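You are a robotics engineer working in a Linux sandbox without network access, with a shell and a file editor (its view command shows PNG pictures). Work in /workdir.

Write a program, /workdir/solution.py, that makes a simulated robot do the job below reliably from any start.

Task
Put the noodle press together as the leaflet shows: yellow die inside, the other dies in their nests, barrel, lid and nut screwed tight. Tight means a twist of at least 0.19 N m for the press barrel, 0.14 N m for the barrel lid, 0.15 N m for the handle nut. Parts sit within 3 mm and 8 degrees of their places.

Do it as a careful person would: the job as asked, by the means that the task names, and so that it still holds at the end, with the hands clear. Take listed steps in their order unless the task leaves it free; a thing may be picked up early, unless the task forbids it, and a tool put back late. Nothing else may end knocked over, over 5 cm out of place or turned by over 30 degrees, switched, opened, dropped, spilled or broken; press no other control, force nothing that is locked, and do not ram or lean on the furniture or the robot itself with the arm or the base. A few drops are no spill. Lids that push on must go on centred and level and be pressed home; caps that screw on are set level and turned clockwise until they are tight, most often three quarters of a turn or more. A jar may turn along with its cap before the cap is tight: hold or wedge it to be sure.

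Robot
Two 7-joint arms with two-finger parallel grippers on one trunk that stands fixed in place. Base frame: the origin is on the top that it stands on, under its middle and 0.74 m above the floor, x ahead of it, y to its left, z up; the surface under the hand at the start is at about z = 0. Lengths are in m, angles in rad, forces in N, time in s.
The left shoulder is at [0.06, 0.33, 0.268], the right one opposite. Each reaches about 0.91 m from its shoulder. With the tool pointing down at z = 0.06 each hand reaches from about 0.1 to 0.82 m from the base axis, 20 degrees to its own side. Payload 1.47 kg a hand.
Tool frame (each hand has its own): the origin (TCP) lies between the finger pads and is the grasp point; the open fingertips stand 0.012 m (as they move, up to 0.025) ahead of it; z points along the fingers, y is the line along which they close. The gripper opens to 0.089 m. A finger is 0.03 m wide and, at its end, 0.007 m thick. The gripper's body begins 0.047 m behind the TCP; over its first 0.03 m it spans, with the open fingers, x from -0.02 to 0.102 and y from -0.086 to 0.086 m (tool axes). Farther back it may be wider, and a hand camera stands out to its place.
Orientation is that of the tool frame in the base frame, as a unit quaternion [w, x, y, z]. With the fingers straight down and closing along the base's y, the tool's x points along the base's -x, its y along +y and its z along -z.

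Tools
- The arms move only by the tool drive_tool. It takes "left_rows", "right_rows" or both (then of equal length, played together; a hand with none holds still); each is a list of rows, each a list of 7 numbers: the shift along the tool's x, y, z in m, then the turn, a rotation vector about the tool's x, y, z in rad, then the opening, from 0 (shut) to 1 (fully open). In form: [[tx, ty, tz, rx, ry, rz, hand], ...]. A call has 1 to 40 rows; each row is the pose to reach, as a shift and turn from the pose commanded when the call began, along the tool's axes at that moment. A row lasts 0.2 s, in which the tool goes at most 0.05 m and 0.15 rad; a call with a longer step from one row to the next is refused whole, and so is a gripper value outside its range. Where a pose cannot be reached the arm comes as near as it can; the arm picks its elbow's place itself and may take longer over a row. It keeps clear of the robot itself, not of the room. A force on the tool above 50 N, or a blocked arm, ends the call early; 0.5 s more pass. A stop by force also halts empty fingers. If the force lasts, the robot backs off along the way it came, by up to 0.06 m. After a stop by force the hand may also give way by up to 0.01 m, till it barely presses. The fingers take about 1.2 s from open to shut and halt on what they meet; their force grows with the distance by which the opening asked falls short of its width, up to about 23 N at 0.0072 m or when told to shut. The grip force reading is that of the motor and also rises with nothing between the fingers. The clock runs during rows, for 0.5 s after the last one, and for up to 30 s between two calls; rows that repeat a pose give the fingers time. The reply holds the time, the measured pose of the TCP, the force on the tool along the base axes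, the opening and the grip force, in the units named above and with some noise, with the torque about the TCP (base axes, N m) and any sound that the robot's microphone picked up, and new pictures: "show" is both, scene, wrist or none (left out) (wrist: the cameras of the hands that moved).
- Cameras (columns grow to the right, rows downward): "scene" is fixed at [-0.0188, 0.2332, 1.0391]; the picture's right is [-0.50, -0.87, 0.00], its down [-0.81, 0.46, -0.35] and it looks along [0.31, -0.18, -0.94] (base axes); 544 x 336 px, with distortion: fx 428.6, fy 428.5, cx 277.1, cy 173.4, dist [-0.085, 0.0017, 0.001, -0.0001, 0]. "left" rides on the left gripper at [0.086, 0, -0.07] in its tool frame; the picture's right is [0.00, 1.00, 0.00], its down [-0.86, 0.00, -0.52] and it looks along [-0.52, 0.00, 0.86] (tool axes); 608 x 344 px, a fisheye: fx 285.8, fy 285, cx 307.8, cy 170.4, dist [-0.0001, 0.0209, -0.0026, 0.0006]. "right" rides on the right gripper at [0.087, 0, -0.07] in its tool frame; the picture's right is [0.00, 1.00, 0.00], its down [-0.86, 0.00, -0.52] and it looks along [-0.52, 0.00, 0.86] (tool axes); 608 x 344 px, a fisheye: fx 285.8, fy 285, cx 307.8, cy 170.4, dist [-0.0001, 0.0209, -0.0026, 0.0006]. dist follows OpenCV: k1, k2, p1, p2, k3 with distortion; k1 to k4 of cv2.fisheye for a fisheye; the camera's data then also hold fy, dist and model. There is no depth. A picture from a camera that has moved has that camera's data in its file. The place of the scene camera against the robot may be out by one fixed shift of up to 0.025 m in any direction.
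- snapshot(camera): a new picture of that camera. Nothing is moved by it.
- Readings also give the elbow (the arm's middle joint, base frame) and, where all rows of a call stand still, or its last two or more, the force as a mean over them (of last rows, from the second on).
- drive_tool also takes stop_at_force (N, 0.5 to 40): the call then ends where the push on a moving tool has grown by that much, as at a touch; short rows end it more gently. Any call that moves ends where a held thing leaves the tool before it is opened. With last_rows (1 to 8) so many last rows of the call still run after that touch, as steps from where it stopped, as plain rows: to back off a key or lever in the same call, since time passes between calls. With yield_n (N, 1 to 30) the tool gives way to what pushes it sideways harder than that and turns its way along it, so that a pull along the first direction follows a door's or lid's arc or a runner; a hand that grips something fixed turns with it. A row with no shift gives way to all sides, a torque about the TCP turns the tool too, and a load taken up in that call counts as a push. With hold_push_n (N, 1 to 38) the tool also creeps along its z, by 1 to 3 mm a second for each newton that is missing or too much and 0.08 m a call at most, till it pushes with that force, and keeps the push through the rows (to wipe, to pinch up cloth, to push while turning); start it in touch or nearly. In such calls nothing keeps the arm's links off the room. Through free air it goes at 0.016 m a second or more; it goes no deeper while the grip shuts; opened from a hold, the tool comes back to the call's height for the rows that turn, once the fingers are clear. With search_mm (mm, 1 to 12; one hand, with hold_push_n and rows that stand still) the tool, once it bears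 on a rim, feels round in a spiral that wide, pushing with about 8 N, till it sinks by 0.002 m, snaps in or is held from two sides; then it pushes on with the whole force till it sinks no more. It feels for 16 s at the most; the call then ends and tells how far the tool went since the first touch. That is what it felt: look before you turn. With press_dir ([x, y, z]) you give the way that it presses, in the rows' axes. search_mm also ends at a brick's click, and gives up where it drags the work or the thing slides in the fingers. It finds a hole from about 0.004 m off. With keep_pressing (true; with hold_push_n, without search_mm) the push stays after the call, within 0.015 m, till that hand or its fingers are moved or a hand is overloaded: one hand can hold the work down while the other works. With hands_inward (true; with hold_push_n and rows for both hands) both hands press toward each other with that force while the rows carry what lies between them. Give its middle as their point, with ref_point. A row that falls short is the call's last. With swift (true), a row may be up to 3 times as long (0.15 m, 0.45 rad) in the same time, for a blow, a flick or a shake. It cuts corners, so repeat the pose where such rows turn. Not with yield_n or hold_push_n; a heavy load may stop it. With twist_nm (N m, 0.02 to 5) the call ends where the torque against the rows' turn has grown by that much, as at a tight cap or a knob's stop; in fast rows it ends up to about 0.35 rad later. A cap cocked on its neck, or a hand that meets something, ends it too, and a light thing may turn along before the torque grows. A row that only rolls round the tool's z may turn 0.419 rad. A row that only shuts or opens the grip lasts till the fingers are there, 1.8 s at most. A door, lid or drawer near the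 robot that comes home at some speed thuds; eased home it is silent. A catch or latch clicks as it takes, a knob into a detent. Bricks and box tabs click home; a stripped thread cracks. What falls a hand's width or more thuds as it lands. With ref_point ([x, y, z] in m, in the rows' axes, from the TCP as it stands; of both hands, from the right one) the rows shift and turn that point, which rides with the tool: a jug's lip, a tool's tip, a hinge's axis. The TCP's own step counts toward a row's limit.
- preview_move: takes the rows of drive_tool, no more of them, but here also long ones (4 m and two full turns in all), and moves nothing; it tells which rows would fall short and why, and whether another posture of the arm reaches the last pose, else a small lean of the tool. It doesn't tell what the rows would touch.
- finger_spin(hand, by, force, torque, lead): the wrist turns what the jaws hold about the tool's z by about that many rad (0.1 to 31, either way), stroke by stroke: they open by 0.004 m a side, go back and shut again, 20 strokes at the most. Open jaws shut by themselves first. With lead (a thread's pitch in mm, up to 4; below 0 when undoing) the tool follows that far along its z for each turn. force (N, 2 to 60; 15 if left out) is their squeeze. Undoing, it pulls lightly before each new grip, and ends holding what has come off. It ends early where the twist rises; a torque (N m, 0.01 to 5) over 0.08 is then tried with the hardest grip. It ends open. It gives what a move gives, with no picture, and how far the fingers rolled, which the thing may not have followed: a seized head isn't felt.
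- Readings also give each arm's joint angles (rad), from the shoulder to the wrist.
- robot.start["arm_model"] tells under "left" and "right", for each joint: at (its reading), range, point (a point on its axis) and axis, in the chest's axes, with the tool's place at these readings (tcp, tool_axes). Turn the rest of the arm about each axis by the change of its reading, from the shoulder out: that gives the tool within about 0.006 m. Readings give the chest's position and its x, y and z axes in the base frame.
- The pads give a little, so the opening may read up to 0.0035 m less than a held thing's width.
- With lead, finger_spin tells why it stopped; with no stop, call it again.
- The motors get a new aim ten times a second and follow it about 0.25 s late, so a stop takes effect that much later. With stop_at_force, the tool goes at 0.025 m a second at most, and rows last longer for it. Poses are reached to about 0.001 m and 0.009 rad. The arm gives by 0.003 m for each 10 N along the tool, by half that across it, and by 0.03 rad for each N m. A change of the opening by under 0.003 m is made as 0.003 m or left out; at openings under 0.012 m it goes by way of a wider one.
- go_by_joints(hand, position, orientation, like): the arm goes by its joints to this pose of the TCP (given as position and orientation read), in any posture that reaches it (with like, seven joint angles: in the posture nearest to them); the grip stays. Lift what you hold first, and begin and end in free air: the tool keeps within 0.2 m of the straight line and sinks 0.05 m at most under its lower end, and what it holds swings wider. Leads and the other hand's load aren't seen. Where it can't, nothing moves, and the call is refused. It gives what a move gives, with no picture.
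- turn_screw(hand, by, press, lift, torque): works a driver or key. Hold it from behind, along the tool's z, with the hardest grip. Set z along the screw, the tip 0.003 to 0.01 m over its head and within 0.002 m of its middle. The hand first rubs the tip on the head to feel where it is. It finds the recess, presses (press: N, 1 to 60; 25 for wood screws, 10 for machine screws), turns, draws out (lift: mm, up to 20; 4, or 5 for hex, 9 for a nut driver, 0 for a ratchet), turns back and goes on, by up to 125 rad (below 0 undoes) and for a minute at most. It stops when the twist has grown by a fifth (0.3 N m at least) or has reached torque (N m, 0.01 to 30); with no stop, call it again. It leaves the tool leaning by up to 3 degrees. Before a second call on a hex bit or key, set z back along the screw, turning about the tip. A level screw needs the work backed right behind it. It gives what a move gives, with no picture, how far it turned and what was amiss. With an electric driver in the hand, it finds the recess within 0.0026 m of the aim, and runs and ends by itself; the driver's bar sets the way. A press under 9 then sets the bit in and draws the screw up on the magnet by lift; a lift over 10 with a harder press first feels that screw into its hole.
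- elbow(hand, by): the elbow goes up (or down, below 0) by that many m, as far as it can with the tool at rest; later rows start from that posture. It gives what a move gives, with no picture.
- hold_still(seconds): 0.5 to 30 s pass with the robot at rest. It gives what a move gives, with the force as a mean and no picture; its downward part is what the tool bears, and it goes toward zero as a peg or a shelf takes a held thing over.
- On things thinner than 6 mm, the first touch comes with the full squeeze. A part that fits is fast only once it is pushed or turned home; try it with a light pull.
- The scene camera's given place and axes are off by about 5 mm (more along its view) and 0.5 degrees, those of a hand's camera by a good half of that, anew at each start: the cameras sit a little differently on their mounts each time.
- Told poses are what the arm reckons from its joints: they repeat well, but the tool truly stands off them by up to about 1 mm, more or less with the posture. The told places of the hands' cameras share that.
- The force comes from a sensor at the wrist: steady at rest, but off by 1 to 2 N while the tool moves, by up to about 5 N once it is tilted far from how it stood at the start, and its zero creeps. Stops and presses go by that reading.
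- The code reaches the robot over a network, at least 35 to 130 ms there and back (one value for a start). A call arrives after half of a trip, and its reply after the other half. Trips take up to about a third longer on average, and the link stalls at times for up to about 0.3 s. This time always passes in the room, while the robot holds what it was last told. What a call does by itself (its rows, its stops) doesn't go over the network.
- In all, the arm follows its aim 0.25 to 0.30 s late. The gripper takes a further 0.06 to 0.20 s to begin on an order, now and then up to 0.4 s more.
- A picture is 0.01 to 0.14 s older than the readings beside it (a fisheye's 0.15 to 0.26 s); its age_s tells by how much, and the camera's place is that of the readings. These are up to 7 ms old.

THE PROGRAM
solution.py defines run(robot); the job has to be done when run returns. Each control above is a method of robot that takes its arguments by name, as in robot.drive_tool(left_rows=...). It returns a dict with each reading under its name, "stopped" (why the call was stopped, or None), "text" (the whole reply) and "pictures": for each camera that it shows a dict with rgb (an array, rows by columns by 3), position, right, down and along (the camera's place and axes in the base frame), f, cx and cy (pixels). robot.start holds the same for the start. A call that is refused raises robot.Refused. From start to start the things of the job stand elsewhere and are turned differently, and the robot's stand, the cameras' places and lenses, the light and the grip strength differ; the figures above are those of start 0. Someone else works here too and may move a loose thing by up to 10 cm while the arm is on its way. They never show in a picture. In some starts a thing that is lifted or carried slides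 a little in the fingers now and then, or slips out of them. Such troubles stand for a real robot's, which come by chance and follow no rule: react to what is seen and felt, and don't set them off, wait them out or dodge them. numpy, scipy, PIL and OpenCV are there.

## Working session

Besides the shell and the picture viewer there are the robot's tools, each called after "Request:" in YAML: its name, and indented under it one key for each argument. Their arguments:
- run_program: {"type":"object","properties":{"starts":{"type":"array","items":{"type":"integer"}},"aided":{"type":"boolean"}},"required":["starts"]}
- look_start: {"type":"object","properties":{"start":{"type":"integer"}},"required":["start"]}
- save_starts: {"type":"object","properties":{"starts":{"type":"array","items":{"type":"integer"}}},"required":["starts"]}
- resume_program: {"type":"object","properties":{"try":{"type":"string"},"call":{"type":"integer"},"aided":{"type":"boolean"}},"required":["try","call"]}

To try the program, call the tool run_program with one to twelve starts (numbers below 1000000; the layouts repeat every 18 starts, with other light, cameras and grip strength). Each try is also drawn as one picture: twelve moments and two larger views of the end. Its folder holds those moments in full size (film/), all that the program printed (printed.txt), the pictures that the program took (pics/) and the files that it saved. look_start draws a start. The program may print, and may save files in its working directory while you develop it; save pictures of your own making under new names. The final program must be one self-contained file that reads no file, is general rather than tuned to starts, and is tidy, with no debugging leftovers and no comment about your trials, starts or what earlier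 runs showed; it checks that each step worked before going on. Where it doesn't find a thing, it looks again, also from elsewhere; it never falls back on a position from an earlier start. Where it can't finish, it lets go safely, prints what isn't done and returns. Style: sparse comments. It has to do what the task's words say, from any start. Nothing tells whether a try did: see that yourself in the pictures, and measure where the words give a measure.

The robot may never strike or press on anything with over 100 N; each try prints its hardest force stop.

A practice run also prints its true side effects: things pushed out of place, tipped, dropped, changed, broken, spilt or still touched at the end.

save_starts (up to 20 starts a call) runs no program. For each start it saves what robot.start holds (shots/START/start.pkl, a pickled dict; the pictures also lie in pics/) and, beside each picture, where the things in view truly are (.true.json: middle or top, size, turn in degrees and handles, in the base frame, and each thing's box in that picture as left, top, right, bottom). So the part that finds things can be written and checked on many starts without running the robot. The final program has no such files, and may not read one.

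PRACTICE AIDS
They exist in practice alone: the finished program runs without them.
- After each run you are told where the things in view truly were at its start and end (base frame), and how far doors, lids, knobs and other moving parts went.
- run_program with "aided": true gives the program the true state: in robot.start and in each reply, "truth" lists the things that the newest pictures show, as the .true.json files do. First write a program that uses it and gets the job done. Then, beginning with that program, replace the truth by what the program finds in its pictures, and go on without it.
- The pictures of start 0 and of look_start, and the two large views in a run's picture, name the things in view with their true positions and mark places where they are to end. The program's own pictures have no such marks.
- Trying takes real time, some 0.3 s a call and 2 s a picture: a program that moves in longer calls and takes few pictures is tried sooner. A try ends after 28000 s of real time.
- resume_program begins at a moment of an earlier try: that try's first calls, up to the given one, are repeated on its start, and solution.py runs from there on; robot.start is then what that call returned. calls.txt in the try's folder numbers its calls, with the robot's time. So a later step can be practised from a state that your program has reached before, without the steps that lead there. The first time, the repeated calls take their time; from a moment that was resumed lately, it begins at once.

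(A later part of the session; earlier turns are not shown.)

```bash
cd /workdir && cat src/d_rig.py src/e_scene.py
```

```text
# ---------------------------------------------------------------- moving

class NoWay(Trouble):
    """No free way was found; nothing has moved."""


class Refusal(Trouble):
    """The robot turned a call down."""


TRAVEL_HEIGHT, SELF_ROOM = 0.15, 0.028


class Spot:
    """A pose for one hand. `way` has the postures there and at `back` from it, between which the hand goes straight;
    `park` is the posture in which the other arm is to wait."""

    def __init__(self, hand, goal, back, way, park, cost, index):
        self.hand, self.goal, self.back, self.way, self.park, self.cost, self.index = hand, goal, back, way, park, cost, index


class Rig:
    """The robot, what is known of the things round it, and collision-free moves among them."""

    def __init__(self, robot):
        self.robot, self.state = robot, robot.start
        chest = np.array(self.state["chest position"])
        self.arms = {hand: Arm(self.state["arm_model"][hand], chest) for hand in HANDS}
        self.parks = {hand: self.joints(hand)[None] for hand in HANDS}
        self.mounts = {hand: np.eye(4) for hand in HANDS}
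        self.aim = {hand: self.tool(hand) for hand in HANDS}
        self.opening = {hand: self.width(hand) for hand in HANDS}
        self.held, self.way_out = dict.fromkeys(HANDS), dict.fromkeys(HANDS)
        self.things, self.walls = {}, []
        self.attempt = 0

    def tool(self, hand):
        T = pose(*self.state[hand + "_position"])
        T[:3, :3] = Rotation.from_quat(np.roll(self.state[hand + "_orientation"], -1)).as_matrix()
        return T

    def joints(self, hand):
        return np.array(self.state[hand + "_joint angles"])

    def width(self, hand):
        return min(self.state[hand + "_grip_width"], MAX_WIDTH)

    def solids(self, ignore=()):
        return [s for name, T in self.things.items() if name not in ignore for s in placed(SHAPES[name], T)]

    def load(self, hand):
        return load_of(self.width(hand), *self.held[hand] or ())

    def body(self, hand, q=None, load=None):
        """Spheres of an arm, for the other one to keep off; the fingers may come close."""
        q, load = self.joints(hand) if q is None else q, self.load(hand) if load is None else load
        load = load - np.outer(load[:, 2] > -0.035, (0, 0, 0, SELF_ROOM))
        return np.concatenate(self.arms[hand].balls(np.atleast_2d(q), load), 1).reshape(-1, 4)

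    def view(self, hand):
        """The hand's picture in the last reply."""
        own, far = (self.arms[h].balls(self.joints(h)[None], hand_balls(self.width(h))) for h in (hand, other(hand)))
        balls = np.vstack([np.concatenate(own[:2] + far, 1)[0], MAST, *(arm.column for arm in self.arms.values())])
        return View(self.state["pictures"][hand], self.mounts[hand], self.tool(hand), self.width(hand), balls)

    def look(self, hand):
        self.drive(hand, np.zeros((1, 6)), show="wrist")
        return self.view(hand)

    def clearance(self, hand, q, load, solids, others):
        """The least room between this arm and the table, the solids, the other spheres and itself."""
        upper, fore, end = self.arms[hand].balls(q, load)
        balls = np.concatenate([upper, fore, end], 1)
        table = balls[..., 2] + np.where(balls[..., 3] < 0.013, 0.02, -0.004)
        gap = (np.minimum(distance(solids + self.walls, balls[..., :3]), table) - balls[..., 3]).min(1)
        moving = balls[:, upper.shape[1]:]
        own = np.min([ball_gap(end, upper), ball_gap(end[:, 5:], fore[:, :-2]), ball_gap(moving, self.arms[hand].column),
                      ball_gap(moving, self.arms[other(hand)].column), ball_gap(balls, others), ball_gap(balls, MAST) + 0.02], 0)
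        return np.minimum(gap, 2 * (own - SELF_ROOM))

    def spots(self, hand, goals, back, load, ignore=(), costs=0.0, others=None, sweep=0.0):
        """The goals that this hand can reach along -back, and roll on from by `sweep`, with nothing in the way; the best first."""
        arm, goals = self.arms[hand], np.array(goals)
        backs = np.broadcast_to(back, (len(goals), 3))
        park = self.park_for(other(hand), goals[:, :3, 3].mean(0)) if others is None else None
        others = self.body(other(hand), park) if others is None else others
        solids = self.solids(ignore)
        costs = costs + 0.5 * self.attempt * arm.random.random(len(goals))
        tries = 5 + min(300 // len(goals), 80)
        q, there = arm.postures(goals, tries)
        index = np.repeat(np.arange(len(goals)), tries)
        room, slack, first = np.full(len(q), np.inf), np.full(len(q), np.inf), q
        for share in np.linspace(0, 1, 4):
            keep = there & (room > 0) & (np.minimum(slack, arm.slack(q)) > 0.1)
            q, first, index, room, slack = q[keep], first[keep], index[keep], room[keep], slack[keep]
            if not len(q):
                return []
            q, there = arm.follow(shifted(goals[index], share * backs[index]), q, 6)
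            for roll in np.linspace(0, sweep, 5) if sweep and not share else [0]:
                rolled = q + np.r_[np.zeros(6), roll * arm.roll_sense]
                slack = np.minimum(slack, arm.slack(rolled))
                room = np.minimum(room, self.clearance(hand, rolled, load, solids, others))
        cost = (costs[index] + 3 * np.exp(-room / 0.004) + np.exp(-room / 0.02) + 2 * np.exp(-slack / 0.2)
                + 0.15 * q[:, 2] ** 2 + 0.25 * q[:, 4] ** 2 + 0.5 * np.maximum(1.2 - q[:, 3], 0))
        return [Spot(hand, goals[index[k]], backs[index[k]], np.array([first[k], q[k]]), park, cost[k], index[k])
                for k in np.argsort(cost) if there[k] and room[k] > 0 and slack[k] > 0.1]

    def route(self, hand, goal):
        """Postures from here to the goal posture, with free straight joint moves between them."""
        arm, load, others = self.arms[hand], self.load(hand), self.body(other(hand))
        solids = self.solids()
        ends = np.array([self.joints(hand), goal])
        tools = arm.forward(ends)[0]
        end_room = self.clearance(hand, ends, load, solids, others)

        def lowest(T):
            return (carry(T, load[:, :3])[..., 2] - load[:, 3]).min(1)

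        def free(q):
            T = arm.forward(q)[0]
            away = T[:, None, :3, 3] - tools[:, :3, 3]
            needed = np.minimum((end_room + 0.3 * norm(away)).min(1), room) - 0.002
            height = np.minimum((lowest(tools) + norm(away[..., :2])).min(1), TRAVEL_HEIGHT) - 0.01
            return (self.clearance(hand, q, load, solids, others) > needed) & (lowest(T) > height)

        def joined(a, b):
            return free(np.linspace(a, b, int(np.abs((a - b) * (1, 1, 1, 1, 0.6, 0.6, 0.3)).max() / 0.03) + 2)).all()

        nodes = ends
        for count, room in ((0, 0.035), (40, 0.035), (60, 0.018), (150, 0.012)):
            nodes = np.vstack([nodes, arm.waypoints(ends, count)])
            path = shortest_path(nodes[free(nodes) | (np.arange(len(nodes)) < 2)], joined)
            if path:
                return path
        raise NoWay(f"no free way for the {hand} arm")

    def call(self, method, **arguments):
        try:
            self.state = getattr(self.robot, method)(**arguments)
        except self.robot.Refused as refusal:
            raise Refusal(str(refusal)) from refusal
        for hand in HANDS:
            if self.held[hand] and self.width(hand) < self.opening[hand] + 0.002:
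                name, self.held[hand] = self.held[hand][0], None
                self.aim[hand] = self.tool(hand)
                fall = self.aim[hand][:3, 3] * np.linspace((1, 1, 0), (1, 1, 1), 50)
                self.things[name] = pose(*fall[(distance(self.solids(["leaflet"]), fall) < 0.01) | (fall[:, 2] == 0)][-1])
                raise Trouble(f"the {name} slipped out")
        return self.state["stopped"]

    def travel(self, hand, goal):
        """Go to a posture through free air, in legs short enough to stay on the planned way."""
        self.withdraw(hand)
        path = self.route(hand, goal)
        for a, b in zip(path, path[1:]):
            legs = int(np.ceil(np.abs((a - b) * (1, 1, 1, 1, 0.7, 0.7, 0.2)).max() / 0.7 - 0.01))
            for q in np.linspace(a, b, legs + 1)[1:]:
                stopped = self.leg(hand, q)
                planned, reached = self.arms[hand].forward(np.array([q, self.joints(hand)]))[1]
                if stopped or norm(planned - reached).max() > 0.06:
                    raise Trouble(f"the {hand} arm left its way ({stopped})")

    def leg(self, hand, q):
        way = self.arms[hand].forward(np.linspace(self.joints(hand), q, 41)[1:])[0]
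        quaternion = np.roll(Rotation.from_matrix(way[-1, :3, :3]).as_quat(), 1)
        try:
            stopped = self.call("go_by_joints", hand=hand, position=way[-1, :3, 3].tolist(),
                                orientation=quaternion.tolist(), like=q.tolist())
        except Refusal:
            # Joint moves keep wider of the robot than rows do.
            for part in (way[:20], way[20:]):
                stopped = self.drive(hand, [to_vector(T) for T in inverse(self.aim[hand]) @ part])
                if stopped:
                    break
            return stopped
        self.aim[hand] = self.tool(hand) if stopped else way[-1]
        return stopped

    def drive(self, hand, steps, **options):
        """Play (shift, turn) steps, given from the commanded pose."""
        rows = [[*map(float, step), self.opening[hand] / MAX_WIDTH] for step in steps]
        stopped = self.call("drive_tool", **{hand + "_rows": rows}, **options)
        astray = stopped or "hold_push_n" in options
        self.aim[hand] = self.tool(hand) if astray else self.aim[hand] @ from_vector(steps[-1])
        return stopped

    def line(self, hand, goal, step=0.03, touch=None):
        """Go straight to the goal; with `touch` (N), tell whether a touch ended the move."""
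        options = {"stop_at_force": touch} if touch else {}
        for allowed in (1, 2):
            move = to_vector(inverse(self.aim[hand]) @ goal)
            count = min(int(max(norm(move[:3]) / step, norm(move[3:]) / 0.12)) + 1, 40)
            stopped = self.drive(hand, np.linspace(0, 1, count + 1)[1:, None] * move, **options)
            if stopped and not touch:
                break
            miss = to_vector(inverse(self.tool(hand)) @ goal)
            if stopped or norm(miss[:3]) < 0.002 * allowed and norm(miss[3:]) < 0.02 * allowed:
                return bool(stopped)
            self.aim[hand] = self.tool(hand)
        raise Trouble(f"the {hand} hand fell short ({stopped})")

    def jaws(self, hand, width):
        self.opening[hand] = float(np.clip(width, 0, MAX_WIDTH))
        self.drive(hand, np.zeros((1, 6)))
        return self.width(hand)

    def go(self, spot):
        hand, idle = spot.hand, other(spot.hand)
        self.withdraw(hand)
        parked = np.abs(self.parks[idle] - self.joints(idle))[:, :6].max(1).min() < 0.15
        if spot.park is not None and not (parked and ball_gap(self.body(hand, spot.way), self.body(idle)) > 0.09):
            try:
                self.park(idle, spot.park)
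            except NoWay:
                self.park(hand)
                self.park(idle, spot.park)
        self.travel(hand, spot.way[1])
        self.way_out[hand] = spot.goal[:3, 3] + spot.back

    def withdraw(self, hand):
        """Back straight out to where the last approach began."""
        point, self.way_out[hand] = self.way_out[hand], None
        if point is not None and norm(point - self.aim[hand][:3, 3]) > 0.003:
            self.line(hand, shifted(self.aim[hand], point - self.aim[hand][:3, 3]))

    def choose_parks(self):
        """Each arm waits folded, out to its own side and off the wall."""
        for hand, arm in self.arms.items():
            bearings = np.radians([77, 95, 115, 135, 155, 172]) * np.sign(arm.base[1])
            q = np.vstack([arm.folded(bearings, radius, 0.38, 0) for radius in (0.3, 0.45)])
            room = self.clearance(hand, q, hand_balls(MAX_WIDTH), self.solids(), MAST)
            self.parks[hand] = q[room >= min(room.max(), 0.04)]

    def park_for(self, hand, point):
        """The first waiting posture that keeps well off the air over a point."""
        air = np.array([(*point[:2], z, 0) for z in np.arange(0.1, 0.6, 0.05)])
        gaps = ball_gap(np.concatenate(self.arms[hand].balls(self.parks[hand], self.load(hand)), 1), air)
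        return self.parks[hand][np.argmax(np.minimum(gaps, 0.2))]

    def park(self, hand, posture=None):
        """Go to this waiting posture, or else to the one with the most room."""
        if posture is None:
            room = self.clearance(hand, self.parks[hand], self.load(hand), [], self.body(other(hand)))
            posture = self.parks[hand][np.argmax(np.minimum(room, 0.1))]
        if np.abs(self.joints(hand) - posture)[:6].max() > 0.15:
            self.travel(hand, posture)


def other(hand):
    return HANDS[hand == "left"]


def shortest_path(stops, joined):
    """From the first of the postures to the second, over pairs that are `joined`; that is tried only when needed."""
    length = norm((stops[:, None] - stops) * (1, 1, 0.7, 0.7, 0.5, 0.5, 0.2)) + 0.1
    if len(stops) > 20:
        length = length ** 2
    tried = set()
    for _ in range(200):
        before = dijkstra(length, indices=0, return_predecessors=True)[1]
        if before[1] < 0:
            break
        path = [1]
        while path[0]:
            path.insert(0, before[path[0]])
        for a, b in set(zip(path, path[1:])) - tried:
            if not joined(stops[a], stops[b]):
                length[a, b] = length[b, a] = np.inf
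                break
            tried.add((a, b))
        else:
            for k in range(len(path) - 2, 0, -1):
                if joined(stops[path[k - 1]], stops[path[k + 1]]):
                    del path[k]
            return list(stops[path])
    return None


def load_of(width, name=None, grip=None):
    """Spheres of a hand and of the thing that it holds at the pose `grip`."""
    return np.vstack([hand_balls(width)] + ([balls_of(placed(SHAPES[name], grip))] if name else []))


# ---------------------------------------------------------------- knowing where things are

WHOLE_TABLE = (0.33, 0), (0.6, 0.9)
FAINT_SIGHT, PLAIN_SIGHT, CLEAR_SIGHT = 0.18, 0.3, 0.36


class Scene(Rig):
    """A rig that looks for the things and keeps track of them."""

    def __init__(self, robot):
        super().__init__(robot)
        self.press, self.handled, self.tried, self.spread = ["stand"], set(), [], None

    def find(self, names, views, region=WHOLE_TABLE):
        """Note where these views show the named things, lying as they were laid out; gives those not seen."""
        beneath = ["rest"] * ("gasket" in names)
        found = Plan(views, *region).find(names, self.solids(names + beneath) + self.walls)
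        self.things.update(found)
        if "gasket" in found:
            x, y = found["gasket"][:2, 3]
            rest = best_fit(SHAPES["rest"], [pose(x, y, 0, yaw) for yaw in turns(32)[:16]], best_views(views, np.array([x, y, 0.01])),
                            ON_TABLE, self.solids(["rest"]))[0]
            self.things.update(rest=rest, gasket=aligned(found["gasket"], rest, 0))
        return [name for name in names if name not in found]

    def views_from(self, stations, hands=HANDS):
        """A picture from each station that an arm can reach; a station is a list of tool poses, any of which will do."""
        best = {}
        for hand in hands:
            for spot in self.spots(hand, np.concatenate(stations), np.zeros(3), self.load(hand)):
                station = spot.index // len(stations[0])
                best[station] = min(spot, best.get(station, spot), key=lambda s: s.cost)
        views = []
        for hand in hands:
            for station in sorted(k for k in best if best[k].hand == hand):
                try:
                    self.go(best[station])
                    views.append(self.look(hand))
                except Trouble as trouble:
                    print("a viewpoint was left out:", trouble)
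        return views

    def views_round(self, point, heights, hands=HANDS):
        """Pictures of one place, from as many sides as there are heights."""
        return self.views_from([[downward((*point[:2], z), side + turn) for turn in (0, -0.4, 0.4)]
                                for side, z in zip(turns(len(heights)), heights)], hands)

    def views_of_table(self, rows):
        """Pictures from rows (distance before the leaflet, places along the table, heading, lean)."""
        return self.views_from([[self.things["leaflet"] @ downward((along, -before - shift, 0.33), heading, lean) for shift in (0, -0.05, 0.05)]
                                for before, places, heading, lean in rows for along in places])

    def note_wall(self, views):
        """The leaflet stands with its back to the wall."""
        self.walls = []
        if self.find(["leaflet"], views):
            return False
        self.walls = placed(BEHIND_LEAFLET, self.things["leaflet"])
        self.choose_parks()
        return True

    def find_wall(self):
        """Until the wall is known, the hands only rise, draw in and turn on the spot."""
        views = [self.view(hand) for hand in HANDS]
        for turn in (0, 0.7, -1.4):
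            for hand in HANDS:
                self.jaws(hand, 0)
                tool = self.aim[hand]
                inward = self.arms[hand].base - tool[:2, 3]
                shift = np.r_[inward * max(1 - 0.36 / norm(inward), 0), max(0.36 - tool[2, 3], 0)]
                self.line(hand, shifted(tool, shift) @ pose(yaw=turn))
                views.append(self.look(hand))
            if self.note_wall(views):
                return views
        raise Trouble("the leaflet is not to be seen")

    def calibrate(self):
        """Correct each camera's mount from pictures of the stand; gives those pictures."""
        views = []
        for hand in HANDS[::-1]:
            own = self.views_round(self.things["stand"][:3, 3], (0.18, 0.25, 0.18, 0.25), [hand])
            if len(own) > 1:
                fit(SHAPES["stand"], self.things["stand"], own, (0.01, 0.01, 0.0005, 0.002, 0.002, 0.05),
                    reaches=(8, 5, 3, 2, 1.5), mount=self.mounts[hand])
            views += own
        if views:
            self.things["stand"] = fit(SHAPES["stand"], self.things["stand"], views, ON_TABLE)[0]
        return views

    def sweeps(self):
        """Pictures of the whole table, then of its borders."""
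        places = np.array([-0.42, -0.14, 0.14, 0.42])
        yield self.views_of_table([(0.3, places, 0, 0.35), (0.3, places[::-1], PI, 0.35), (0.3, (-0.2, 0.2), -PI / 2, 0.2)])
        yield self.views_of_table([(0.15, 1.4 * places, PI / 2, 0.3), (0.5, 1.4 * places[::-1], -PI / 2, 0.4), (0.7, places, 0, 0.4)])

    def survey(self, names):
        views = self.find_wall()
        for more in self.sweeps():
            views += more
            if "stand" not in self.things and not self.find(["stand"], views):
                views += self.calibrate()
                self.things["leaflet"] = fit(SHAPES["leaflet"], self.things["leaflet"], views, ON_TABLE)[0]
            if "stand" in self.things and not self.find([name for name in names if name not in self.things], views):
                break
        if "stand" not in self.things:
            raise Trouble("the stand is not to be seen")
        for name in names:
            if name not in self.things:
                self.find_fallen(name, views, WHOLE_TABLE)
        self.spread = Delaunay([T[:2, 3] for T in self.things.values()] + [arm.base for arm in self.arms.values()])

    def find_moved(self, name, views, region):
        """Whether the views show a thing as it was laid out; its neighbours may have moved too."""
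        near = {other for other, T in self.things.items() if (np.abs(T[:2, 3] - region[0]) < np.subtract(region[1], 0.1)).all()}
        return name not in self.find(sorted(near - {"leaflet", "rest", *self.press, *self.handled} | {name}), views, region)

    def find_fallen(self, name, views, region):
        """Whether the views show a part in any attitude; the likeliest places get a close look."""
        bearers, bounds = self.solids([name, "leaflet"]), placed(SHAPES["leaflet"], self.things["leaflet"]) + self.walls
        top = max(heights_of(built, self.things[built]).max() for built in self.press)
        best, visited = (FAINT_SIGHT, None), []
        for hint, T in Plan(views, *region).fallen(name, bearers, bounds, {0, 0.015, 0.07, round(top, 3)}):
            place = middle_of(name, T)
            if best[0] > min(CLEAR_SIGHT, 2.5 * hint) or len(visited) > 3 or any(norm(place - seen) < 0.015 for seen in visited):
                continue
            visited.append(place)
            close = self.views_round(place, (max(heights_of(name, T).max() + 0.11, TRAVEL_HEIGHT),) * 4)
            if len(close) > 1:
                score, T = free_fit(name, T, close, bearers + bounds)
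                score *= 0.8 ** sum(norm(place - tried) < 0.02 for tried in self.tried)
                best = max(best, (score, T if right_way_up(name, T, close) else T @ flip(name)), key=lambda result: result[0])
        T = best[1]
        if T is not None:
            level = heights_of(name, T).min() < 0.004 and abs(wrap(tilt_of(T), PI / 2)) < 0.1
            self.things[name] = settled(name, T, middle_of(name, T)) if level else T
        return T is not None

    def find_again(self, name, finders, views=()):
        """Look for a thing in these views of where it was, and then everywhere."""
        if views and any(finder(name, views, (self.things[name][:2, 3], (0.3, 0.3))) for finder in finders):
            return
        views = list(views)
        for more in self.sweeps():
            views += more
            if any(finder(name, views, WHOLE_TABLE) for finder in finders):
                return
        raise Trouble(f"the {name} is not to be seen")

    def find_press(self):
        """Find the stand anew, and with it what has been built on it."""
        before = self.things["stand"]
        views = self.views_round(before[:3, 3], (0.33,) * 4)
        built = {name: self.things.pop(name) for name in self.press[1:]}
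        try:
            self.find_again("stand", [self.find_moved], views)
        finally:
            self.things.update({name: self.things["stand"] @ inverse(before) @ T for name, T in built.items()})

    def free_places(self, name, near, radius):
        """Points on the table with room for a thing, the nearest first."""
        points = np.dstack(np.meshgrid(np.arange(0.16, 0.6, 0.03), np.arange(-0.6, 0.6, 0.03), 0.005)).reshape(-1, 3)
        room = distance(self.solids([name]) + self.walls, points) - radius
        reach = np.min([norm(points[:, :2] - arm.base) for arm in self.arms.values()], 0)
        cost = norm(points - near) + 0.4 * np.exp(-room / 0.04) + 2 * np.maximum(0.33 - reach, 0)
        usable = (room > 0.02) & (reach > 0.22) & (self.spread.find_simplex(points[:, :2]) >= 0)
        places = []
        for point in points[usable][np.argsort(cost[usable])]:
            if all(norm(point[:2] - place) > 0.08 for place in places):
                places.append(point[:2])
        return places
```

```bash
cd /workdir && sed -n 1,290p src/f_job.py
```

```text
# ---------------------------------------------------------------- the parts

class Part:
    """Given in mm: its width between the pads and the height of the fingertips over its foot, then the height of its foot
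    where it meets the press, where lowering it ends, and where it belongs. A thread has a lead and a twist (N m) to reach.
    `shows` is the least score of a sighting in its place."""

    def __init__(self, name, width, tips, entry, stop, home, place=(0, RING_Y), period=0.0, lead=0, twist=0.0,
                 headings=turns(16), aside=0.0, spare=14.0, squeeze=8.0, play=6.0, shows=0.2):
        self.name, self.shape, self.place = name, SHAPES[name], np.array(place) / 1000
        self.period, self.lead, self.twist, self.headings, self.shows = period, lead, twist, headings, shows
        self.width, self.tips, self.entry, self.stop, self.home = np.array([width, tips, entry, stop, home]) / 1000
        self.aside, self.play, self.open, self.shut = np.array([aside, play, width + spare, width - squeeze]) / 1000
        self.length, self.radius = flip(name)[2, 3], norm(hull_of(self.shape)[:, :2]).max()

    def grips(self, T, leans):
        """Poses in the hand that it may get when it is taken from T."""
        reach, on_its_side = reach_of_tips(self.width), abs(T[2, 2]) < 0.7
        if on_its_side:
            heading, depth = np.arctan2(T[1, 2], T[0, 2]), min(self.length / 3, 0.014)
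            tools = [downward(T[:3, 3] + along * T[:3, 2], heading + turn, lean) @ pose(z=depth - reach) for turn in (0, PI) for lean in leans
                     for along in ((0.045, 0.07, 0.095) if self is PLUNGER else (self.length / 2,))]
        else:
            foot = T if T[2, 2] > 0 else T @ flip(self.name)
            tips = self.tips if T[2, 2] > 0 else min(self.tips, self.length / 2 - 0.002)
            tools = [foot @ downward((0, 0, tips), heading, lean) @ pose(0.013 * np.sign(lean), aside, -reach)
                     for heading in self.headings for aside in {self.aside, -self.aside} for lean in ([0] if self.aside else leans)]
        fingers = placed(finger_shape(self.width + 0.008), pose(z=reach - reach_of_tips(self.width + 0.008)))
        too_low = np.maximum(0.002 * on_its_side - carry(np.array(tools), hull_of(fingers))[..., 2].min(1), 0)
        grips = inverse(shifted(np.array(tools), np.outer(too_low, (0, 0, 1)))) @ T
        balls = balls_of(fingers)
        astride = (distance(self.shape, carry(inverse(grips), balls[:, :3])) > balls[:, 3] - 0.002).all(1)
        return grips[(astride | bool(self.aside)) & ((too_low < 0.002) | on_its_side)]


PARTS = [
    *(Part(name, 50.8, 3, 16, 12.5, 10, (k * NEST_PITCH, NEST_Y), play=2) for k, name in zip((-1, 0, 1), DIES)),
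    Part("holder", 58.8, 17, 73, 64, 64, period=PI, play=4),
    Part("yellow die", 50.8, 3, 94, 91, 72, play=2, shows=0.1),
    Part("gasket", 8.4, 0, 94, 94, 81, aside=21.1, spare=7.6, squeeze=8.4, shows=0.1),
    Part("barrel", 50.8, 48, 94, 94, 86, lead=3, twist=0.33, spare=24),
    Part("plunger", 12, 95, 166, 81, 81, spare=28),
    Part("lid", 58, 7, 213, 161, 153, lead=3, twist=0.3, spare=18, play=4, shows=0.31),
    Part("buffer ring", 28, 3, 213, 186, 171, squeeze=6, play=17),
    Part("handle", 24, 3, 213, 187, 187, period=PI, headings=(0, PI)),
    Part("nut", 25.6, 4, 213, 209, 203, lead=1, twist=0.22, spare=18, play=3),
]
GASKET, BARREL, PLUNGER, HANDLE, NUT = (PARTS[k] for k in (5, 6, 7, 10, 11))
LEANS = np.radians([0, 22, -22, 40, -37, 52, -50])
STROKE = 5 * PI / 8
NO_PLAN = np.inf, None, None, None
PRESS_MOVED = "the press is not where it was"


def best_of(spots):
    """The best spot for each hand and goal, in order."""
    best = {}
    for spot in sorted(spots, key=lambda s: s.cost):
        best.setdefault((spot.hand, spot.index), spot)
    return list(best.values())


def cheapest(*plans):
    return min(plans, key=lambda plan: plan[0])


def lean_of(T):
    """How far z is from pointing down."""
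    return PI - tilt_of(T)


def way_back(tools):
    return np.array([0, 0, 0.15]) - 0.1 * tools[..., :3, 2] * (1, 1, 0)


# ---------------------------------------------------------------- taking things from the table

class Fetcher(Scene):
    """Picks parts up and puts them down."""

    def __init__(self, robot):
        super().__init__(robot)
        self.doubts = []

    def picks(self, part, T, leans):
        """Spots from which to take the part at T, each with the grip that it gives; grips from its top cost least."""
        grips = part.grips(T, leans)
        if not len(grips):
            return []
        tools = T @ inverse(grips)
        costs = np.array([lean_of(grip) if tilt_of(T) < 0.7 else 3 * max(lean_of(grip) - 0.9, 0) for grip in grips])
        costs += 15 * norm(grips[:, :3, 3]) * (tilt_of(T) > 0.7 and part is PLUNGER)
        load = load_of(part.open) - (0, 0, 0.004 * (part is GASKET), 0)
        spots = best_of(s for hand in HANDS for s in self.spots(hand, tools, way_back(tools), load, [part.name], costs))
        return [(spot, grips[spot.index]) for spot in spots]

    def rests(self, part, hand, grip, point):
        """Spots that set the part down at a point of the table; upright costs least."""
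        ways = (settled(part.name, downward((0, 0, 0), 0, lean) @ grip) for lean in (-0.5, 0.5))
        ways = {round(tilt_of(T) / (PI / 2)): T for T in ways}
        tools = np.array([pose(*point, 0.006, yaw) @ T @ inverse(grip) for T in ways.values() for yaw in turns(16)])
        return self.spots(hand, tools, way_back(tools), load_of(part.open), [part.name], 4.0 * np.repeat(list(ways), 16))

    def doubt(self, message, times):
        """A poor sight ends the attempt, but only so many times in a step."""
        if self.doubts.count(message) < times:
            self.doubts.append(message)
            raise Trouble(message)

    def sight(self, hand, part):
        """Look at a part that lies under the hand."""
        before, views = self.things[part.name], [self.look(hand)]
        T, support = best_fit(part.shape, [before], views, ON_TABLE, self.solids([part.name]))
        if support < PLAIN_SIGHT:
            self.doubt(f"the {part.name} is not where it was", 2)
        else:
            self.things[part.name] = aligned(T, before, part.period)
            if part.name in self.handled and abs(T[2, 2]) > 0.7 and not right_way_up(part.name, T, views):
                self.doubt(f"the {part.name} lies the other way up", 2)
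        return self.things[part.name]

    def pick(self, part, spot, grip):
        hand = spot.hand
        self.withdraw(hand)
        self.jaws(hand, part.open)
        self.go(spot)
        self.tried.append(middle_of(part.name, self.things[part.name]))
        T = self.sight(hand, part)
        goal = T @ inverse(grip)
        above = heights_of(part.name, T).max() + 0.05 - goal[2, 3]
        self.line(hand, shifted(goal, spot.back * above / spot.back[2]), touch=10)
        T = self.sight(hand, part)
        goal = T @ inverse(grip)
        if part.tips:
            self.line(hand, goal, 0.005, touch=8)
        else:
            self.line(hand, raised(goal, -0.003), 0.003, touch=2.5)
        if self.tool(hand)[2, 3] > goal[2, 3] + 0.003:
            raise Trouble(f"the fingers met something on the way to the {part.name}")
        excess = self.jaws(hand, part.shut) - part.width
        if not -min(part.width / 6, 0.004) < excess < 0.005:
            raise Trouble(f"the fingers did not close on the {part.name}")
        # Only the knurled half, which belongs at the bottom, is this wide.
        if part is BARREL and tilt_of(T) < 0.1 and excess > 0.002:
            T = T @ flip(part.name)
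        self.handled.add(part.name)
        self.tried.clear()
        del self.things[part.name]
        self.held[hand] = part.name, shifted(inverse(self.tool(hand)) @ T, (0, (inverse(goal) @ self.tool(hand))[1, 3], 0))
        self.withdraw(hand)

    def release(self, hand, part, T):
        self.held[hand], self.things[part.name] = None, T
        self.jaws(hand, min(part.open, part.width + 0.008))

    def put_down(self, part, spot):
        hand, grip = spot.hand, self.held[spot.hand][1]
        self.go(spot)
        if self.line(hand, raised(spot.goal, 0.025), touch=10):
            raise Trouble(f"the {part.name} met something over the table")
        self.line(hand, raised(spot.goal, -0.012), 0.003, touch=4)
        T = self.tool(hand) @ grip
        self.release(hand, part, settled(part.name, T, middle_of(part.name, T)))
        self.jaws(hand, part.open)
        self.withdraw(hand)

    def begin_sweep(self, name, starts, ends, width, costs):
        """Go to the best start, beside or astride a part, from which the hand has room to go on to the matching end."""
        load, shifts = load_of(width), (starts - ends)[:, :3, 3]
        onward = {(s.hand, s.index): s.cost for hand in HANDS for s in best_of(self.spots(hand, ends, shifts, load, [name], costs))}
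        spots = [s for hand in HANDS for s in self.spots(hand, starts, way_back(starts), load) if (hand, s.index) in onward]
        if not spots:
            return None
        spot = min(spots, key=lambda s: s.cost + onward[s.hand, s.index])
        self.withdraw(spot.hand)
        self.jaws(spot.hand, width)
        self.go(spot)
        self.handled.add(name)
        if self.line(spot.hand, spot.goal, 0.005, touch=6):
            raise Trouble(f"the fingers met something beside the {name}")
        return spot

    def lay_flat(self):
        """Tip the handle, which stands on a narrow side, over a lower edge."""
        T, width = self.things["handle"], HANDLE.length
        frames = [pose(*middle_of("handle", T)[:2], heights_of("handle", T).min(), yaw_of(T) + turn) for turn in (0, PI)]
        tools = [downward((0, 0, 0.016 + reach_of_tips(width)), heading) for heading in (0, PI)]
        tipping = pose(y=-width / 2, z=0.003, roll=0.76) @ pose(y=width / 2)
        starts, ends = (np.array([frame @ turn @ tool for frame in frames for tool in tools]) for turn in (pose(), tipping))
        spot = self.begin_sweep("handle", starts, ends, width + 0.014, 0.0)
        if spot:
            self.jaws(spot.hand, width - 0.008)
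            self.line(spot.hand, ends[spot.index], touch=10)
            self.jaws(spot.hand, width + 0.008)
            self.line(spot.hand, self.aim[spot.hand] @ pose(z=-0.05))
            self.withdraw(spot.hand)
            self.things["handle"] = frames[spot.index // 2] @ pose(y=-width / 2 - HANDLE.width / 2)

    def nudge(self, part):
        """Push a part that no hand gets at towards the open, with the fingers shut."""
        T, others = self.things[part.name], self.solids([part.name]) + self.walls
        hull, balls, middle = carry(T, hull_of(part.shape)), balls_of(placed(part.shape, T)), middle_of(part.name, T)
        point = np.r_[middle[:2], hull[:, 2].min() + np.clip(np.ptp(hull[:, 2]) / 3, 0.003, 0.012)]
        places, pushes = np.array(self.free_places(part.name, middle, 0.04)).reshape(-1, 2), []
        for heading in turns(16):
            way = pose(yaw=heading)[:3, 0]
            room = (distance(others, balls[:, :3] + np.linspace(0, 0.06, 7)[:, None, None] * way) - balls[:, 3]).min(1)
            if room.min() > min(room[0], 0) - 0.003:
                cost = 30 * norm(places - (middle + 0.05 * way)[:2]).min(initial=1) + np.exp(-room[-1] / 0.02)
                for turn, lean in itertools.product(turns(4), (0, 0.6, -0.6)):
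                    tool = downward(point, heading + turn, lean) @ pose(0.013 * np.sign(lean), 0, -reach_of_tips(0))
                    behind = ((middle - hull) @ way).max() + 0.013 + 0.008 * abs(np.cos(turn))
                    pushes.append((shifted(tool, -behind * way), shifted(tool, 0.025 * way), cost + abs(lean), 0.05 * way))
        if pushes:
            starts, ends, costs, moves = map(np.array, zip(*pushes))
            spot = self.begin_sweep(part.name, starts, ends, 0, costs)
            if spot:
                self.line(spot.hand, ends[spot.index], 0.004, touch=5)
                self.line(spot.hand, shifted(self.aim[spot.hand], -0.1 * moves[spot.index]))
                self.way_out[spot.hand] = self.aim[spot.hand][:3, 3] + spot.back
                self.things[part.name] = shifted(T, moves[spot.index])
                self.withdraw(spot.hand)


# ---------------------------------------------------------------- building the press

class Job(Fetcher):

    def __init__(self, robot):
        super().__init__(robot)
        self.handle_turn, self.done = 0.0, []

    def target(self, part, height):
        return self.things["stand"] @ pose(*part.place, height, self.handle_turn * (part is HANDLE))

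    def seats(self, part, hand, grip, others=None):
        """Spots that lower the part into its place."""
        T = self.target(part, part.stop + 0.006)
        tools = np.array([T @ pose(yaw=yaw) @ inverse(grip) for yaw in turns(2 if part.period else 16)])
        if tools[0, 2, 2] > -0.98:
            return []
        return self.spots(hand, tools, (0, 0, max(part.entry + 0.035, 0.15) - part.stop), load_of(part.open), [part.name],
                          others=others, sweep=STROKE * bool(part.lead or part is HANDLE))

    def plan(self, part, T):
        """The cheapest pick after which the same hand can lower the part into its place."""
        tried, best = set(), NO_PLAN
        for spot, grip in self.picks(part, T, [0]) if tilt_of(T) < 0.07 else []:
            key = spot.hand, spot.index if part.period else grip[1, 3] > 0.01
            if key not in tried and spot.cost < best[0] - 0.7:
                tried.add(key)
                for seat in self.seats(part, spot.hand, grip)[:1]:
                    best = cheapest(best, (spot.cost + seat.cost, spot, grip, None))
        return best

    def detour(self, part, T, picks):
        """The cheapest way from one of these picks to a better place on the table, and on from there:
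        its cost, the spot and grip to take the part, and the spot to set it down."""
        radius = part.radius if tilt_of(T) < 0.7 else max(part.radius, part.length / 2)
        picks = [pick for hand in HANDS for pick in [p for p in picks if p[0].hand == hand][:6]]
        best, next_pick = NO_PLAN, {}
        for number, point in enumerate(self.free_places(part.name, T[:3, 3], radius)[:12] if picks else []):
            if best[0] < min(spot.cost for spot, _ in picks) + 1.5 + number + 4 * (tilt_of(T) > 2.3):
                break
            later = 1 + min(self.plan(part, pose(*point))[0], 20)
            for spot, grip in picks:
                for rest in self.rests(part, spot.hand, grip, point) if later + spot.cost < best[0] else []:
                    cost, left = later + spot.cost + rest.cost, settled(part.name, rest.goal @ grip, point)
                    key = number, *left[:3, 2].round(1)
                    if cost < best[0] and tilt_of(left) > 0.7 and key not in next_pick:
                        next_pick[key] = min([s.cost for s, _ in self.picks(part, left, LEANS)] + [20])
                    best = cheapest(best, (cost + next_pick.get(key, 0), spot, grip, rest))
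        return best

    def fetch(self, part):
        """Get the part into a hand that can bring it to its place."""
        for _ in range(5):
            if part is HANDLE and abs(self.things["handle"][2, 1]) > 0.9:
                self.lay_flat()
            T = self.things[part.name]
            plan = self.plan(part, T)
            if plan[0] > 3:
                plan = cheapest(plan, self.detour(part, T, self.picks(part, T, LEANS)))
            _, spot, grip, rest = plan
            if not spot:
                self.nudge(part)
                break
            self.pick(part, spot, grip)
```

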